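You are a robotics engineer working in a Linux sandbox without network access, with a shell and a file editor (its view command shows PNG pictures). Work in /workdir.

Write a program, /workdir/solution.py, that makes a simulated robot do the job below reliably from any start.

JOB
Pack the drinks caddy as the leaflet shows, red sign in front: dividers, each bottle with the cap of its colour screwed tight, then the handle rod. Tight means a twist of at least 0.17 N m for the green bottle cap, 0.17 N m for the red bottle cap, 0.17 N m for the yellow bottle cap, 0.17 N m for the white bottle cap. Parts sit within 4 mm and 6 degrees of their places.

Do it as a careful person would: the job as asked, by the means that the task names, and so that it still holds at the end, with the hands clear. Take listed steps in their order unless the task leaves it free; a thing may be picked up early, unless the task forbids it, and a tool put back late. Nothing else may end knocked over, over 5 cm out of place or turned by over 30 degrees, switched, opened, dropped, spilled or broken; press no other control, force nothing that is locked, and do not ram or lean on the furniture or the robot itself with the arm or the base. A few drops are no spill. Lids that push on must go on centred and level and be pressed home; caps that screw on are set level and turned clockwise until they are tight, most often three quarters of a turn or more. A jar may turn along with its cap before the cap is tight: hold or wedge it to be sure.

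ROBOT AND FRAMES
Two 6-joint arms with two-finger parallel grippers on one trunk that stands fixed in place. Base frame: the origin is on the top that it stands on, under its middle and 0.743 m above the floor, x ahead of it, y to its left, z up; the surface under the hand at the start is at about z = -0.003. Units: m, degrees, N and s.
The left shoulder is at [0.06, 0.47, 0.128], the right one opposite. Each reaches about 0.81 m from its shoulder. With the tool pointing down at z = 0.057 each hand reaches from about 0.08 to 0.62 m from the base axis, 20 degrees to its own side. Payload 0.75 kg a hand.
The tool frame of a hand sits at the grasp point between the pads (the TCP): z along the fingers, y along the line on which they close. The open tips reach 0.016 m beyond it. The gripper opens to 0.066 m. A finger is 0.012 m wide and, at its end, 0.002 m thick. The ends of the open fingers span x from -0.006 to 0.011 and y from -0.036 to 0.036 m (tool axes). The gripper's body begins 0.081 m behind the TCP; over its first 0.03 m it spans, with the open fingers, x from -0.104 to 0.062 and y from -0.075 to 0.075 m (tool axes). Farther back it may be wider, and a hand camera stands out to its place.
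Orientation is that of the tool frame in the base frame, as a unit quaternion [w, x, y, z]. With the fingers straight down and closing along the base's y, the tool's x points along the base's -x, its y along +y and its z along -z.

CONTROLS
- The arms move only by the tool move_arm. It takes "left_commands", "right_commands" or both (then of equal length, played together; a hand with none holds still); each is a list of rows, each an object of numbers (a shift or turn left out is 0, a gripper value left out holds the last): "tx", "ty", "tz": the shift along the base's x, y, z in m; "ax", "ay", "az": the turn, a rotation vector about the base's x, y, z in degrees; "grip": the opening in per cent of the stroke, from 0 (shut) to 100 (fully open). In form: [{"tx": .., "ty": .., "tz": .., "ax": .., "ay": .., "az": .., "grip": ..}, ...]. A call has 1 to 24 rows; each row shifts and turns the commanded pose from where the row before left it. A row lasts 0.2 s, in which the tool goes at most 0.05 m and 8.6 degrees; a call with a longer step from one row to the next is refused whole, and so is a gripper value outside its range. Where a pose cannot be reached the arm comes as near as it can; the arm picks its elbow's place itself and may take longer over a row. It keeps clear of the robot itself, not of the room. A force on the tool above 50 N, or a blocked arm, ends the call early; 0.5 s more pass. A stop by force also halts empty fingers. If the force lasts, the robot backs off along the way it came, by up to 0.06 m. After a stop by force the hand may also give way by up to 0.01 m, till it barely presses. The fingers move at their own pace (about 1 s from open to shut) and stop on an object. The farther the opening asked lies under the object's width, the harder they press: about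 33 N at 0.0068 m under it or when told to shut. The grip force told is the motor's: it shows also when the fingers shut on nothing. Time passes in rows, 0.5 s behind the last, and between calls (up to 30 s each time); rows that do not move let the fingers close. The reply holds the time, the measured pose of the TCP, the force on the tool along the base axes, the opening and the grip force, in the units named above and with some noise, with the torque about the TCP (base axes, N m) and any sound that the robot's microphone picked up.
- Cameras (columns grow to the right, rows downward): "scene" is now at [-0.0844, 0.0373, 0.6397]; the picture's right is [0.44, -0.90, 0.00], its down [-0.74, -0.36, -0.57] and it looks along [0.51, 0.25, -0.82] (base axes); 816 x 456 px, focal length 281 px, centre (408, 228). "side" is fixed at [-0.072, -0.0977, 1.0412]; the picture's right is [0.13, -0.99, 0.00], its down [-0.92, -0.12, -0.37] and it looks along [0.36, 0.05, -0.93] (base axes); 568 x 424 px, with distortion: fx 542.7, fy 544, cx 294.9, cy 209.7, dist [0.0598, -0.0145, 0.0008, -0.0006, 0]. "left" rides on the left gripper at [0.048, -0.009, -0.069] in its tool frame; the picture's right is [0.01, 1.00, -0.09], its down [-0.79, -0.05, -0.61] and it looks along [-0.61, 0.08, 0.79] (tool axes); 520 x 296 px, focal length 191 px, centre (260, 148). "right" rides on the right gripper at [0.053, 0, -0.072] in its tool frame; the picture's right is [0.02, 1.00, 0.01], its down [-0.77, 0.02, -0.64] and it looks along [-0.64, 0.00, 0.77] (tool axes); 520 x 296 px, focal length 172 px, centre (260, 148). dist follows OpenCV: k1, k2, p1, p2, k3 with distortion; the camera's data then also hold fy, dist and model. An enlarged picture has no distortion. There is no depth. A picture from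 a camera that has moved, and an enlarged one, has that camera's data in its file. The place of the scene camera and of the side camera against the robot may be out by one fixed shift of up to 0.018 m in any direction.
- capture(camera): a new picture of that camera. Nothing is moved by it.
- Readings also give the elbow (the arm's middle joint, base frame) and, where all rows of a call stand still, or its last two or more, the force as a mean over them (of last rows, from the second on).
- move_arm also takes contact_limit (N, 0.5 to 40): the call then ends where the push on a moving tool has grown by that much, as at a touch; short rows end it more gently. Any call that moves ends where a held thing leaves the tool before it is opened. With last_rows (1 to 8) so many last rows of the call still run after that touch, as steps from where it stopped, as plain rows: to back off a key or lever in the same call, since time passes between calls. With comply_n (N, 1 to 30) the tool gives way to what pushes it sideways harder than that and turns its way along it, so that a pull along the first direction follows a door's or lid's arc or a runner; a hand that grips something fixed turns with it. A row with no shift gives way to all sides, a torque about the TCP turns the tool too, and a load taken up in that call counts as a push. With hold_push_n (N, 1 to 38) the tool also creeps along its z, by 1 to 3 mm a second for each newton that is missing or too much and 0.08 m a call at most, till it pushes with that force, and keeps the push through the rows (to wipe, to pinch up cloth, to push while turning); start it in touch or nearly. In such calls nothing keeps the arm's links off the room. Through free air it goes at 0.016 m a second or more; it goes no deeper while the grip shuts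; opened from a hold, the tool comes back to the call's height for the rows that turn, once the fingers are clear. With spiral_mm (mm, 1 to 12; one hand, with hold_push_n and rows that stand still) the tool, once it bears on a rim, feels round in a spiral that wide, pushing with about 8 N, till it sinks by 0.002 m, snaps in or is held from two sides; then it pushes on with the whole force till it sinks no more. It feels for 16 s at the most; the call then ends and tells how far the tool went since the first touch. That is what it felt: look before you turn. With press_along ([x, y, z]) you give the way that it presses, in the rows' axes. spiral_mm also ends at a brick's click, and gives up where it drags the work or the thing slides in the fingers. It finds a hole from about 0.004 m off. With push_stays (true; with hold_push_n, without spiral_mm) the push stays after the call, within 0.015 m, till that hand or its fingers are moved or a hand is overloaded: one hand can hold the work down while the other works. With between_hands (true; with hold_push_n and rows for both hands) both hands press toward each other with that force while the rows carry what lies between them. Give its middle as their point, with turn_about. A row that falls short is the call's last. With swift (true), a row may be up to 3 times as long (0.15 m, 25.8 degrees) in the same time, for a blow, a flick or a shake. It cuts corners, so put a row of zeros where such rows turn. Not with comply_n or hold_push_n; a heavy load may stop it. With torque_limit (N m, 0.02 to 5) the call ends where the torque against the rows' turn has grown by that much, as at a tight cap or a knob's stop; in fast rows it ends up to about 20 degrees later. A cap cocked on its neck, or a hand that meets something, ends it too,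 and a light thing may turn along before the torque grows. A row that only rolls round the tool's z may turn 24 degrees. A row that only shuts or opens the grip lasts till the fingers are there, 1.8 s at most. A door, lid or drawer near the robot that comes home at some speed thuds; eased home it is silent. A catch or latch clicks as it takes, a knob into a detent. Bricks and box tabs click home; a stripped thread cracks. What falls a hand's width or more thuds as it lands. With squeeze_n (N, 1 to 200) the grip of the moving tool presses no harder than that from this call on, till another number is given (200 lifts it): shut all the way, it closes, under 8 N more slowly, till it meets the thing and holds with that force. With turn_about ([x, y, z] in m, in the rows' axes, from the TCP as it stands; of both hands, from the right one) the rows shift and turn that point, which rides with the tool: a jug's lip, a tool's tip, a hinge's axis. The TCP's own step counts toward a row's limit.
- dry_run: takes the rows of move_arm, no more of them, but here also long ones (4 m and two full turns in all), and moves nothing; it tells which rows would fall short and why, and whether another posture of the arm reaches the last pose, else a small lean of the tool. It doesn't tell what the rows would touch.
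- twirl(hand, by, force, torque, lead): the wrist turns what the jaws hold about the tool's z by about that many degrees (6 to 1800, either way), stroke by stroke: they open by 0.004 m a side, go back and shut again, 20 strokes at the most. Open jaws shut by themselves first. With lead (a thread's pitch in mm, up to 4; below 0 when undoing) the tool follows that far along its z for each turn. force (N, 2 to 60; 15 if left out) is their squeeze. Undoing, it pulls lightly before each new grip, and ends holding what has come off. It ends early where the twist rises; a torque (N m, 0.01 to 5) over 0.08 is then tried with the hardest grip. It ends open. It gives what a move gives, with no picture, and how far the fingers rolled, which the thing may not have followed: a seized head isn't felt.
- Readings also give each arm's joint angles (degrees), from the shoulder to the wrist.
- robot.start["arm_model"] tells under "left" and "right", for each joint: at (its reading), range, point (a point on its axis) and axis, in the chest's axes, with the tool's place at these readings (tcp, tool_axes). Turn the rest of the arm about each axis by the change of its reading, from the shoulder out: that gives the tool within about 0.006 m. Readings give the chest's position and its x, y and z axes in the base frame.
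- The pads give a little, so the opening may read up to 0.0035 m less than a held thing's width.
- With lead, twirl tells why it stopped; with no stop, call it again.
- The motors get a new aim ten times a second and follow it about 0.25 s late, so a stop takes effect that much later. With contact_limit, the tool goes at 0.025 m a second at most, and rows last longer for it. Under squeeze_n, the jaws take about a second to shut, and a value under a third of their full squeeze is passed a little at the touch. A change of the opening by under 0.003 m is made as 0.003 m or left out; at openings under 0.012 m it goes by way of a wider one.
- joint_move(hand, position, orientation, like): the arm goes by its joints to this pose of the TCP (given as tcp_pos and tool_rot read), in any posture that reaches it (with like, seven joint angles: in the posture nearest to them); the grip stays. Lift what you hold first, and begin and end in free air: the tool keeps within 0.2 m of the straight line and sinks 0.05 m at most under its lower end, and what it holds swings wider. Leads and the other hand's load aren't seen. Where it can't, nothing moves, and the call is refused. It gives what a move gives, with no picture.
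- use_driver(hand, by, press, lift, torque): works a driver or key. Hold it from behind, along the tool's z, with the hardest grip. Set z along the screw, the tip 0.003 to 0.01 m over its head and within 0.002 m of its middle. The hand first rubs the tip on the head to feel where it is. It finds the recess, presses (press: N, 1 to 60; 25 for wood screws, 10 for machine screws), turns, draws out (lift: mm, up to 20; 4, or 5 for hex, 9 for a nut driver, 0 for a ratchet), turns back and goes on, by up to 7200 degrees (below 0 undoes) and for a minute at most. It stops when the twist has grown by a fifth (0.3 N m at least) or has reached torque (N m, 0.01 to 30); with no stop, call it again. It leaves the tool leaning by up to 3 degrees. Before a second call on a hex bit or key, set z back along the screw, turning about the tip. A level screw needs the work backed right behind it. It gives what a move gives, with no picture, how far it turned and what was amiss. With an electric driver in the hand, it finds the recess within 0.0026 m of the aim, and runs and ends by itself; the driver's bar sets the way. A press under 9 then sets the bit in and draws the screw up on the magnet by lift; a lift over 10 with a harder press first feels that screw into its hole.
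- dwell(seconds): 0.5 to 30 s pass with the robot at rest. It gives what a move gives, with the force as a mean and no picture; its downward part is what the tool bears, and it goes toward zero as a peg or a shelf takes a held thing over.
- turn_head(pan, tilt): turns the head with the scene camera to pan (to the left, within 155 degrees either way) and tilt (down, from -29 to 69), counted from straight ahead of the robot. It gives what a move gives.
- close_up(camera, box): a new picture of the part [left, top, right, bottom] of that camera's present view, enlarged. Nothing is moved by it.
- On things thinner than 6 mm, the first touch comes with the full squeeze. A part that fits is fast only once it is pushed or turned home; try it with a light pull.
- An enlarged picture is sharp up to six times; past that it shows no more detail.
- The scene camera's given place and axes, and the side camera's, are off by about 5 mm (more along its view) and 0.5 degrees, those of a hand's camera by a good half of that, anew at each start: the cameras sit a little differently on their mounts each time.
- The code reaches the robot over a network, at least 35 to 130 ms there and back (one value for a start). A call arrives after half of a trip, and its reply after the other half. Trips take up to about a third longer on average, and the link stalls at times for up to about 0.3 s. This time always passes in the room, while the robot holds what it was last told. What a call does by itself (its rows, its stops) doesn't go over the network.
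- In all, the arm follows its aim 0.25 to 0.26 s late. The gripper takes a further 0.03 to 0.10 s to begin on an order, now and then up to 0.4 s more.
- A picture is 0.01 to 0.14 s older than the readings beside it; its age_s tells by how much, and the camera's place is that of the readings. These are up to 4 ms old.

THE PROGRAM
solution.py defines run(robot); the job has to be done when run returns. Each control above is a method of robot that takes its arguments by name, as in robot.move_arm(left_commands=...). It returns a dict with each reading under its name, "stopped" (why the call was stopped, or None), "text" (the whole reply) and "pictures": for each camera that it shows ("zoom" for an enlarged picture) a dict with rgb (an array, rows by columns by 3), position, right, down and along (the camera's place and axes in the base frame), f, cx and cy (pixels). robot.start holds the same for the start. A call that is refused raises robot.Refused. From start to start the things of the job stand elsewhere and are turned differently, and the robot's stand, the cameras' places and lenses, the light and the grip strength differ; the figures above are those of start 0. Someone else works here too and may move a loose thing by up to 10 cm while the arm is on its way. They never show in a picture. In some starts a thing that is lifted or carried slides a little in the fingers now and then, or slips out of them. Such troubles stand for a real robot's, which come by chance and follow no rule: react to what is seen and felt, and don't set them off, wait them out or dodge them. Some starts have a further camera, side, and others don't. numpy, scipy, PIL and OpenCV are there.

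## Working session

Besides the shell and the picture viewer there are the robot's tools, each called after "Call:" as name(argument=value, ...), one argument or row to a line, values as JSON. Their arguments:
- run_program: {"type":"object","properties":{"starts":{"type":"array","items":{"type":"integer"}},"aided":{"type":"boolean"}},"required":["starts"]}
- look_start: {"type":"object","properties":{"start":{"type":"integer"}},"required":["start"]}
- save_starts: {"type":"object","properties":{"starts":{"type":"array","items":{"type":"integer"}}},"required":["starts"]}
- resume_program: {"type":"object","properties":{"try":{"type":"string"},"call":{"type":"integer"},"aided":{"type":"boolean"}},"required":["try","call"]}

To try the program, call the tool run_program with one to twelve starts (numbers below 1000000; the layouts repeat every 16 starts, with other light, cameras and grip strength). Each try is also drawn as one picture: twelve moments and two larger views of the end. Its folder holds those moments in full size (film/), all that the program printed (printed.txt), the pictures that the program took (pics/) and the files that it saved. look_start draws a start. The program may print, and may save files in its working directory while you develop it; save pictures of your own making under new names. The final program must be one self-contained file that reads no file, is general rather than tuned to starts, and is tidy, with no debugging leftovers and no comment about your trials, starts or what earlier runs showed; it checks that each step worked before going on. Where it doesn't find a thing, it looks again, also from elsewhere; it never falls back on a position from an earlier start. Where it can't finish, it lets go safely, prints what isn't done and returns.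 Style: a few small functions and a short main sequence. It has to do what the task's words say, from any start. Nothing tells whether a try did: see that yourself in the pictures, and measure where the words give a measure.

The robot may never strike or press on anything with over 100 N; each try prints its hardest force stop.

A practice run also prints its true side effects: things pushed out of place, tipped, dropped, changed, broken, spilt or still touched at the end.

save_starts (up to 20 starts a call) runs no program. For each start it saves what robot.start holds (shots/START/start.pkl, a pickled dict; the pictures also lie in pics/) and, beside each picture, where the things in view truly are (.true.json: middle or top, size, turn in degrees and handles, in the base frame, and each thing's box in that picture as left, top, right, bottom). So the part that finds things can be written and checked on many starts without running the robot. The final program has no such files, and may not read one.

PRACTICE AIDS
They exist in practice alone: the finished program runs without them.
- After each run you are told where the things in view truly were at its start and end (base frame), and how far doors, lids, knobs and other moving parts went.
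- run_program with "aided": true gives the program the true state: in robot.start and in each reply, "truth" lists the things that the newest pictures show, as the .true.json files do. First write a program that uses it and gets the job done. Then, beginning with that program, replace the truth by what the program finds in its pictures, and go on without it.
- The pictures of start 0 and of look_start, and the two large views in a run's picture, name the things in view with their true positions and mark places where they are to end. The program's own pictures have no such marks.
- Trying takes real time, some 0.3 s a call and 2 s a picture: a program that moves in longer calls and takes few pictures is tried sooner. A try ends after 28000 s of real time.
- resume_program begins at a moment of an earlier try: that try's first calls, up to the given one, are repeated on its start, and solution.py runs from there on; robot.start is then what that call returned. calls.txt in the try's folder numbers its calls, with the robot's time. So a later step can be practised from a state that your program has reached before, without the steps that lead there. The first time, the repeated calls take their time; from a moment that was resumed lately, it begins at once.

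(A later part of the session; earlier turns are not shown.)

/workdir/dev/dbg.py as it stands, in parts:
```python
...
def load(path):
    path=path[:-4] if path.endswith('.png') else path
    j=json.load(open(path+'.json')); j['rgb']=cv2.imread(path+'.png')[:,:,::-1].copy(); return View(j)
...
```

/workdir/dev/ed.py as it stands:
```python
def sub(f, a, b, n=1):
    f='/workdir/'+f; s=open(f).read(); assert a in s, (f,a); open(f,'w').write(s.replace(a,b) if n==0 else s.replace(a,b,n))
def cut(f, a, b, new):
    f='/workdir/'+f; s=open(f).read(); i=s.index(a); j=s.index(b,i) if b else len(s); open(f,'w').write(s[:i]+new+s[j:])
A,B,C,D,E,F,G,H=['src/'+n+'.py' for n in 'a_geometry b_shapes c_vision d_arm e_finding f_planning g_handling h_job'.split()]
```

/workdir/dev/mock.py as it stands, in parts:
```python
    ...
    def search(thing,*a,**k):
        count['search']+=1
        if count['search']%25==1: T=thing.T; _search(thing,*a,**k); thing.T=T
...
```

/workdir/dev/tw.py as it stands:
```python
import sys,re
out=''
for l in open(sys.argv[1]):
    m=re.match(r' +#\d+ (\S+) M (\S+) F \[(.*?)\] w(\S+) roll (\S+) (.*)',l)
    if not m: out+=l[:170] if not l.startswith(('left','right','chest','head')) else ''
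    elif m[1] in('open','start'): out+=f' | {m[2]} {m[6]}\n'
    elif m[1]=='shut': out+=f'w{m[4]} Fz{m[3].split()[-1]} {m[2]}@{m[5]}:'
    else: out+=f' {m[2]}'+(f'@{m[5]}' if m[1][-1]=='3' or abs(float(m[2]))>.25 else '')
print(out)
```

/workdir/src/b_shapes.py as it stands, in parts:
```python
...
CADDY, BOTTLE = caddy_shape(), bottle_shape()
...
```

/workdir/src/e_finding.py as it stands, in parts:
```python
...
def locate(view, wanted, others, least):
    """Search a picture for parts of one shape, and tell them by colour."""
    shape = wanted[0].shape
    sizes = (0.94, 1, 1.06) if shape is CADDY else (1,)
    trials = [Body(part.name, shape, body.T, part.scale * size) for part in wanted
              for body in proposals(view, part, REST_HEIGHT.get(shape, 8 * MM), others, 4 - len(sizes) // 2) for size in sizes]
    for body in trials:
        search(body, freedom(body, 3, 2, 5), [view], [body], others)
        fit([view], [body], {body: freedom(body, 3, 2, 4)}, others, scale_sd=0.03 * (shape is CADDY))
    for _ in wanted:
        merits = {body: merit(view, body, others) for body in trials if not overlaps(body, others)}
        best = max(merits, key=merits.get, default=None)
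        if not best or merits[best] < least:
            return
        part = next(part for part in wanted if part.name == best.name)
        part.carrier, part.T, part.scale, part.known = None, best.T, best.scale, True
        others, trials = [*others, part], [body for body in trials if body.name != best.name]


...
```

Call:
resume_program(
  try="022_start2",
  call=834,
  aided=true,
)

```text
start 2: the program ran to its end; ended at 978 s after 116 calls; force stops 0; side effects: none; picture: runs/023_start2/film.png
truly, at the start (base frame, m): drinks caddy middle [0.189, -0.062, 0.089], turned -85.0 degrees; long pale divider middle [0.262, 0.282, 0.034], turned 177.0 degrees; short dark divider middle [0.264, 0.192, 0.034], turned 74.0 degrees; cane juice bottle middle [0.369, -0.019, 0.058], turned -98.0 degrees; rose drink bottle middle [0.411, -0.107, 0.058], turned -123.0 degrees; turmeric drink bottle middle [0.43, -0.035, 0.058], turned 15.0 degrees; coconut milk bottle middle [0.351, -0.1, 0.058], turned -97.0 degrees; handle rod middle [0.268, 0.336, 0.018], turned 175.0 degrees; green bottle cap middle [0.336, 0.138, 0.01], turned 173.0 degrees; red bottle cap middle [0.164, 0.118, 0.01], turned -10.0 degrees; yellow bottle cap middle [0.221, 0.127, 0.01], turned 142.0 degrees; white bottle cap middle [0.275, 0.122, 0.01], turned -66.0 degrees; divider board middle [0.258, 0.23, 0.004], turned -5.0 degrees; bottle tray middle [0.396, -0.064, -0.003], turned -97.0 degrees; leaflet middle [0.625, -0.197, 0.12], turned -88.0 degrees; packed snack box middle [0.594, 0.236, 0.213], turned -81.0 degrees
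truly, at the end (base frame, m): drinks caddy middle [0.19, -0.092, 0.089], turned -112.0 degrees; long pale divider middle [0.19, -0.092, 0.031], turned 68.0 degrees; short dark divider middle [0.19, -0.092, 0.031], turned -22.0 degrees; cane juice bottle middle [0.176, -0.053, 0.06], turned -124.0 degrees; rose drink bottle middle [0.153, -0.116, 0.06], turned 68.0 degrees; turmeric drink bottle middle [0.227, -0.072, 0.06], turned 65.0 degrees; coconut milk bottle middle [0.203, -0.128, 0.06], turned 67.0 degrees; handle rod middle [0.268, 0.336, 0.018], turned 175.0 degrees; green bottle cap middle [0.176, -0.053, 0.117], turned 155.0 degrees; red bottle cap middle [0.153, -0.116, 0.117], turned -28.0 degrees; yellow bottle cap middle [0.221, 0.127, 0.01], turned 142.0 degrees; white bottle cap middle [0.275, 0.122, 0.01], turned -66.0 degrees; divider board middle [0.258, 0.23, 0.004], turned -5.0 degrees
```

```bash
cd /workdir && python3 dev/tw.py runs/023_start2/log.txt | cut -c1-240; grep -A16 -m1 "time_s" runs/023_start2/log.txt | cut -c1-160
```

```text
#839 v2 look right green bottle 0.46  corr [ 0.87  0.36 -0.62] [-0.12  0.06  0.23] 3s
   #843 feed True -1.9,-3.0,-16.5 F1.4 | -1.1,-0.9,-8.8 F1.4 | -0.3,0.0,-3.1 F0.4 | 0.3,0.1,1.0 F0.7 turn [-0.25  0.09  0.27]
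#845 v4 look right green cap 0.75  corr [ 0.33 -0.21  0.1 ] [-0.03 -0.05 -0.31] 3s
cap [  0.07  -0.22 109.41]
   #853 feed True 0.9,0.1,-20.8 F1.3 | 0.9,0.4,-17.1 F1.5 | -0.3,0.4,-17.0 F0.0 | -0.4,0.4,-16.9 F4.0 | -0.4,0.2,-13.5 F2.2 | -0.2,1.3,-9.0 F3.1 | -0.3,-0.7,-3.9 F2.0 | 0 | -0.01 cap (-73.0, 0.118, 0) bot (-95.0, 0) caddy -82.0 {}
w33.5 Fz3.0 0.03@-10.1: 0.03 0.03 0.03 -0.01@29.6time_s: 872.7
 | 0.02 cap (-113.0, 0.118, 0) bot (-95.0, 0) caddy -82.0 {}
w33.8 Fz0.6 0.0@-10.2: 0.01 0.05 0.04 0.11@29.3 | 0.03 cap (-152.0, 0.118, 0) bot (-95.0, 0) caddy -82.0 {}
w34.3 Fz0.4 0.02@-10.4: 0.15 0.23 0.45@16.4time_s: 891.4
 | 0.03 cap (-177.0, 0.117, 0) bot (-95.0, 0) caddy -82.0 {}
#883 v5 caddy [175.65 -65.1   11.65] -82.1 moved [-0.18  0.05  0.18] [ 0.03 -0.03 -0.06] ([0.172, -0.062, 0.089], -82.0)
CHECKPOINT tw1 883 time 900.3
#888 v7 look right red bottle 0.40  corr [-1.37 -0.13  0.66] [ 0.32 -0.01  0.15] 2s
   #895 feed True -0.9,-0.5,-25.2 F2.3 | -1.0,-1.0,-21.1 F2.5 | -0.6,0.8,-15.5 F1.8 | -0.3,-0.2,-12.4 F2.5 | 0.0,0.1,-8.4 F2.4 | 0.0,0.3,-5.0 F2.6 | 1.1,0.2,0.4 F0.7 turn#897 v9 look right red cap 0.74  corr [ 0.05 -0.5   1.06] [ 0.03 -0.14
cap [  0.1    0.06 109.52]
   #903 feed True 0.7,-0.5,-18.5 F2.6 | 1.0,0.0,-15.5 F3.1 | 0.2,0.5,-12.6 F2.0 | -0.7,-0.3,-7.9 F2.9 | -0.7,-0.3,-3.8 F3.6 | -0.6,0.2,0.0 F3.1 turn [-0.08  0.16  0.03]
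 | 0.0 cap (86.0, 0.118, 0) bot (85.0, 0) caddy -82.0 {}
w34.3 Fz3.2 0.03@-72.6: 0.01 0.04 0.04 0.02@-32.7time_s: 928.2
 | 0.03 cap (46.0, 0.118, 0) bot (85.0, 0) caddy -82.0 {}
w33.5 Fz1.7 -0.01@-72.7: 0.01 0.02 0.01 0.1@-33.6 | -0.05 cap (7.0, 0.118, 0) bot (85.0, 0) caddy -82.0 {}
w33.8 Fz-0.3 0.04@-72.4: 0.19 0.21 0.57@-45.8 0.6@-36.2 | 0.04 cap (-21.0, 0.117, 0) bot (75.0, 0) caddy -92.0 {}
w33.5 Fz0.3 -0.14@-71.9: 0.58@-66.5 0.45@-55.8 0.64@-46.4 0.68@-36.5 | 0.05 cap (-43.0, 0.117, 0) bot (53.0, 0) caddy -115.0 {}
w32.7 Fz0.7 -0.2@-71.6: 0.17 0.45@-55.5   #940 STOP stopped in row 3 (right hand): the held thing left the tool; the commanded pose is now the measured one
 -0.03time_s: 967.2
 | -0.04 cap (-28.0, 0.117, 0) bot (68.0, 0) caddy -112.0 {}
#950 v10 caddy [193.59 -94.58  11.27] -111.5 moved [ 17.94 -29.48  -0.38] [  0.16  -0.15 -29.43] ([0.19, -0.092, 0.089], -112.0)
CHECKPOINT tw2 950 time 976.9

time_s: 872.7
left_tcp_pos: [0.0436, 0.2827, 0.2113]
left_tool_rot: [0.12, 0.579, 0.803, -0.08]
left_ft_force: [-0.9, -3.4, 1.3]
left_mean force: [-0.19, -2.87, 2.38]
left_moment: [0.15, 0.04, -0.01]
left_grip_width: 0.0659
left_grasp_force: 0.0
left_joint angles: [105.3, -42.9, 0.0, 130.1, -9.9, 79.4, 34.3]
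left_elbow: [0.1018, 0.6248, 0.3881]
right_tcp_pos: [0.1389, -0.0303, 0.1313]
right_tool_rot: [0.01, -0.424, 0.905, 0.012]
right_ft_force: [-0.6, -2.6, 1.7]
right_mean force: [-0.08, -3.36, 2.5]
right_moment: [-0.1, -0.06, -0.01]
right_grip_width: 0.0335
right_grasp_force: 32.9
```

```bash
cd /workdir && python3 - <<'E'
import glob,json,collections
c=collections.Counter()
for f in glob.glob('shots/*/pics/*.true.json'):
    d=json.load(open(f)); d=d if isinstance(d,list) else d['things']
    for t in d: c[t['name'],t.get('tilt')]+=1
print([k for k in c if k[1]])
E
ls runs/021_start3 runs/021_start3/pics | head -30; cat dev/t16.py; cat dev/t15.py; cat runs/021_start3/log.txt | cut -c1-200 | head
```

```text
[('handle rod', 7)]
runs/021_start3:
calls.txt
film
film.png
log.txt
pics
printed.txt
solution.py
v001_find.jpg

runs/021_start3/pics:
000_left.json
000_left.png
000_right.json
000_right.png
000_scene.json
000_scene.png
000_side.json
000_side.png
001_zoom.json
001_zoom.png
006_zoom.json
006_zoom.png
012_scene.json
012_scene.png
013_zoom.json
013_zoom.png
exec(open('/workdir/dev/lib.py').read())
f=sorted(glob.glob('runs/021_start3/pics/*zoom*.png'))[-1]
j=json.load(open(f[:-4]+'.json')); print(j.keys())
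j['rgb']=cv2.imread(f)[:,:,::-1]
v=View(j,Placed(camera_pose(j))); rig=fake(3,False); c=rig.caddy; print(c.T[:3,3],heading(c.T),c.scale); c.scale=1
_m=merit
def merit(view,b,o):
    m=_m(view,b,o); print(b.T[:3,3]*1000,round(heading(b.T)),round(b.scale,3),round(m,2),round(colour_error(view,b,o),2)); return m
locate(v,[c],[],0.5)
exec(open('/workdir/dev/lib.py').read())
for n in (4,3):
    rig=fake(n); c=rig.caddy; print('scale',c.scale)
    for k,xy in CELLS.items():
        rig.parts[k+' bottle'].T=in_caddy(rig,(*xy,FLOOR)).T; rig.parts[k+' cap'].T=in_caddy(rig,(*xy,FLOOR+111)).T
    for k in CELLS:
        cap=rig.parts[k+' cap']
        Ts=[cap.T@grasp(cap,(0,0,13),az,0) for az in range(0,360,10)]
        print(k.ljust(6),' '.join(f'{clearances(rig,T,35*c.scale+7,ignore=cap).min():3.0f}' for T in Ts)) if 0 else None
        print(k.ljust(6),' '.join(f'{Body("",hand_shape(round(35*c.scale+7)),T).distance(c):3.0f}' for T in Ts))
        for a in rig.arms: print(a.name.ljust(6),' '.join(f'{min(a.slack(T),.9)*10:3.0f}' for T in Ts))
locate [('caddy', False)] 16s
Traceback (most recent call last):
  File "solution.py", line 1218, in run
    try: f(robot)
         ~^^^^^^^
  File "solution.py", line 1253, in run
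    prepare(rig); print('scale', rig.caddy.scale, TR(rig) and TR(rig)['drinks caddy']['size'][2]/.1953, time.time()-t0)
    ~~~~~~~^^^^^
  File "solution.py", line 1000, in prepare
    gauge(rig)
```

View /workdir/runs/021_start2/v001_find.jpg

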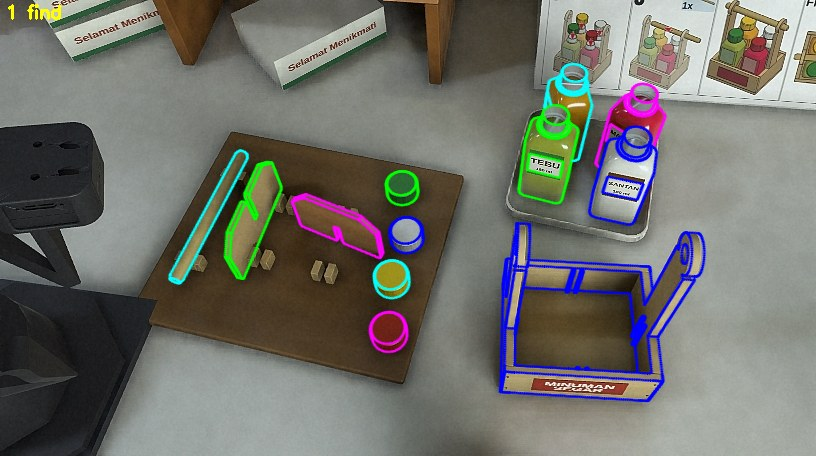

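```bash
cd /workdir && python3 - <<'E'
exec(open('/workdir/dev/ed.py').read())
sub(E,"""    for body in trials:
        search(body""","""    for body in trials * (2 if shape is CADDY else 1):
        search(body""")
E
time python3 dev/t16.py
```

```text
dict_keys(['position', 'right', 'down', 'along', 'f', 'cx', 'cy', 'age_s'])
[ 0.19 -0.06 -0.  ] -112.0 1.0701484895033282
[186.21 -60.16   5.8 ] 68 0.965 0.33 0.01
[174.5  -61.05  -0.02] 63 1.008 0.28 0.01
[178.84 -65.97   9.65] 68 1.072 0.6 0.01
[287.86 210.65   1.95] 36 0.93 0.17 0.08
[270.15 207.66  -1.45] 29 1.006 0.1 0.08
[273.39 208.06   0.84] 29 1.058 0.11 0.08
[223.41 -56.96   0.46] 88 0.94 0.21 0.01
[221.29 -60.79   1.03] 90 0.997 0.22 0.01
[226.64 -63.31  -3.97] 90 1.035 0.21 0.01
real	0m8.229s
user	0m8.186s
sys	0m0.133s
```

```bash
cd /workdir && grep -h "^grip" runs/0{19,20,21}_*/log.txt | sort | awk '{printf "%s %s %s %s; ", $2,$3,$4, ""}' | cut -c1-1500; echo; grep -h "grip_width\|grasp_force" -r runs/00[2-9]*/printed.txt | head; grep -h "STOP\|sound" runs/0*/log.txt | cut -c1-150 | head; grep -h "look.*corr" runs/021_start2/log.txt | sed 's/load.*corr/L corr/' | cut -c1-120 | head -24
```

```text
caddy 8.6 [ ; caddy 8.9 [ ; caddy 8.9 [ ; green bottle 25.7 ; green bottle 25.8 ; green cap 33.7 ; long divider 3.8 ; long divider 3.8 ; long divider 3.9 ; red bottle 26.3 ; red bottle 26.6 ; red cap 33.9 ; short divider 3.8 ; short divider 3.8 ; short divider 3.9 ; white bottle 25.3 ; yellow bottle 25.3 ; yellow cap 34.5 ; 

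dict_keys(['stopped', 'text', 'time_s', 'left_tcp_pos', 'left_tool_rot', 'left_ft_force', 'left_moment', 'left_grip_width', 'left_grasp_force', 'left_joint angles', 'left_elbow', 'right_tcp_pos', 'right_tool_rot', 'right_ft_force', 'right_moment', 'right_grip_width', 'right_grasp_force', 'right_joint angles', 'right_elbow', 'chest position', 'chest axes', 'head pan, tilt', 'truth', 'pictures', 'arm_model'])
left_grip_width: 0.066
left_grasp_force: 0.1
right_grip_width: 0.066
right_grasp_force: 0.1
dict_keys(['stopped', 'text', 'time_s', 'left_tcp_pos', 'left_tool_rot', 'left_ft_force', 'left_moment', 'left_grip_width', 'left_grasp_force', 'left_joint angles', 'left_elbow', 'right_tcp_pos', 'right_tool_rot', 'right_ft_force', 'right_moment', 'right_grip_width', 'right_grasp_force', 'right_joint angles', 'right_elbow', "left joints allow a turn about the tool's z of", "right joints allow a turn about the tool's z of", 'chest position', 'chest axes', 'head pan, tilt', 'truth', 'pictures'])
left_grip_width: 0.066
left_grasp_force: 0.1
right_grip_width: 0.066
right_grasp_force: 0.1
   #208 STOP stopped in row 9 (left hand): the force on the tool passed its limit at 52 N (the readings are from after the stop); the commanded pose i
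   #452 STOP stopped in row 4 (right hand): the force on the tool passed its limit at 50 N (the readings are from after the stop); the commanded pose 
   #264 STOP stopped in row 6 (right hand): the arm was blocked; the commanded pose is now the measured one
   #940 STOP stopped in row 3 (right hand): the held thing left the tool; the commanded pose is now the measured one
#12 v2 look left caddy 0.64  corr [ 9.8   6.17 17.72] [1.33 0.27 1.81] 14s
#14 v4 look right caddy 0.62  corr [10.3  -7.18 17.27] [-1.76 -0.2  -2.08] 2s
#19 v6 look right caddy 0.67  corr [-2.4  -3.18 -2.81] [0.24 0.38 0.32] 1s
#22 v7 look right caddy 0.70  corr [ 0.65 -0.59 -0.37] [0.18 0.14 0.12] 1s
#34 v9 look right caddy 0.68 L corr [ 1.85  2.48 -0.91] [-1.08  0.04 -0.16] 3s
#38 v11 look right caddy 0.69 L corr [ 1.36  1.12 -0.11] [0.01 0.7  0.05] 4s
#58 v13 look left long divider 0.69  corr [-3.38 -3.76 -1.24] [-0.06  0.91  0.3 ] 1s
#61 v14 look left long divider 0.75  corr [ 0.13 -0.48 -1.49] [ 0.43 -0.5  -0.22] 1s
#76 v16 look left caddy 0.71 L corr [-4.3   0.53  4.39] [ 0.4  -0.77 -0.66] 1s
#82 v18 look left caddy 0.70 L corr [-0.36  0.74  0.29] [-0.21 -0.06  0.06] 1s
#87 v20 look left caddy 0.72 L corr [ 4.04 -2.47  0.01] [-0.61  0.17 -4.24] 1s
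#90 v22 look left caddy 0.72 L corr [ 0.38  0.65 -0.22] [ 0.11  0.02 -0.27] 1s
#101 v24 look left caddy 0.70 L corr [ 0.47 -0.53  0.39] [ 0.02  0.02 -0.24] 1s
#114 v26 look left short divider 0.73  corr [-0.95  6.45 -0.27] [-1.65 -0.19  4.47] 1s
#117 v27 look left short divider 0.72  corr [ 0.59 -2.85 -2.51] [0.77 0.14 0.14] 1s
#131 v29 look left caddy 0.73 L corr [-3.64  0.37  1.82] [ 0.26 -0.61  0.62] 2s
#143 v31 look left caddy 0.74 L corr [ 0.25 -0.16  0.39] [-0.06 -0.    0.02] 1s
#149 v33 look left caddy 0.74 L corr [ 0.17  0.12 -0.11] [-0.08 -0.03 -0.08] 1s
#161 v35 look left caddy 0.71 L corr [0.7  0.01 0.52] [-0.06 -0.13  0.01] 1s
#175 v37 look right green bottle 0.65  corr [ 2.47 -6.01 -3.24] [0.5  1.63 0.92] 1s
#178 v38 look right green bottle 0.62  corr [ 0.44  0.04 -1.77] [ 0.   -0.01  0.13] 1s
#190 v40 look right caddy 0.73 L corr [ 2.07 10.86  2.95] [-2.98  0.53 -1.25] 2s
#202 v42 look right caddy 0.71 L corr [-1.16 -3.5   0.56] [ 0.84 -0.03  0.61] 2s
#206 v44 look right caddy 0.73 L corr [-2.45 -2.65 -0.78] [ 0.72 -0.8   0.52] 2s
```

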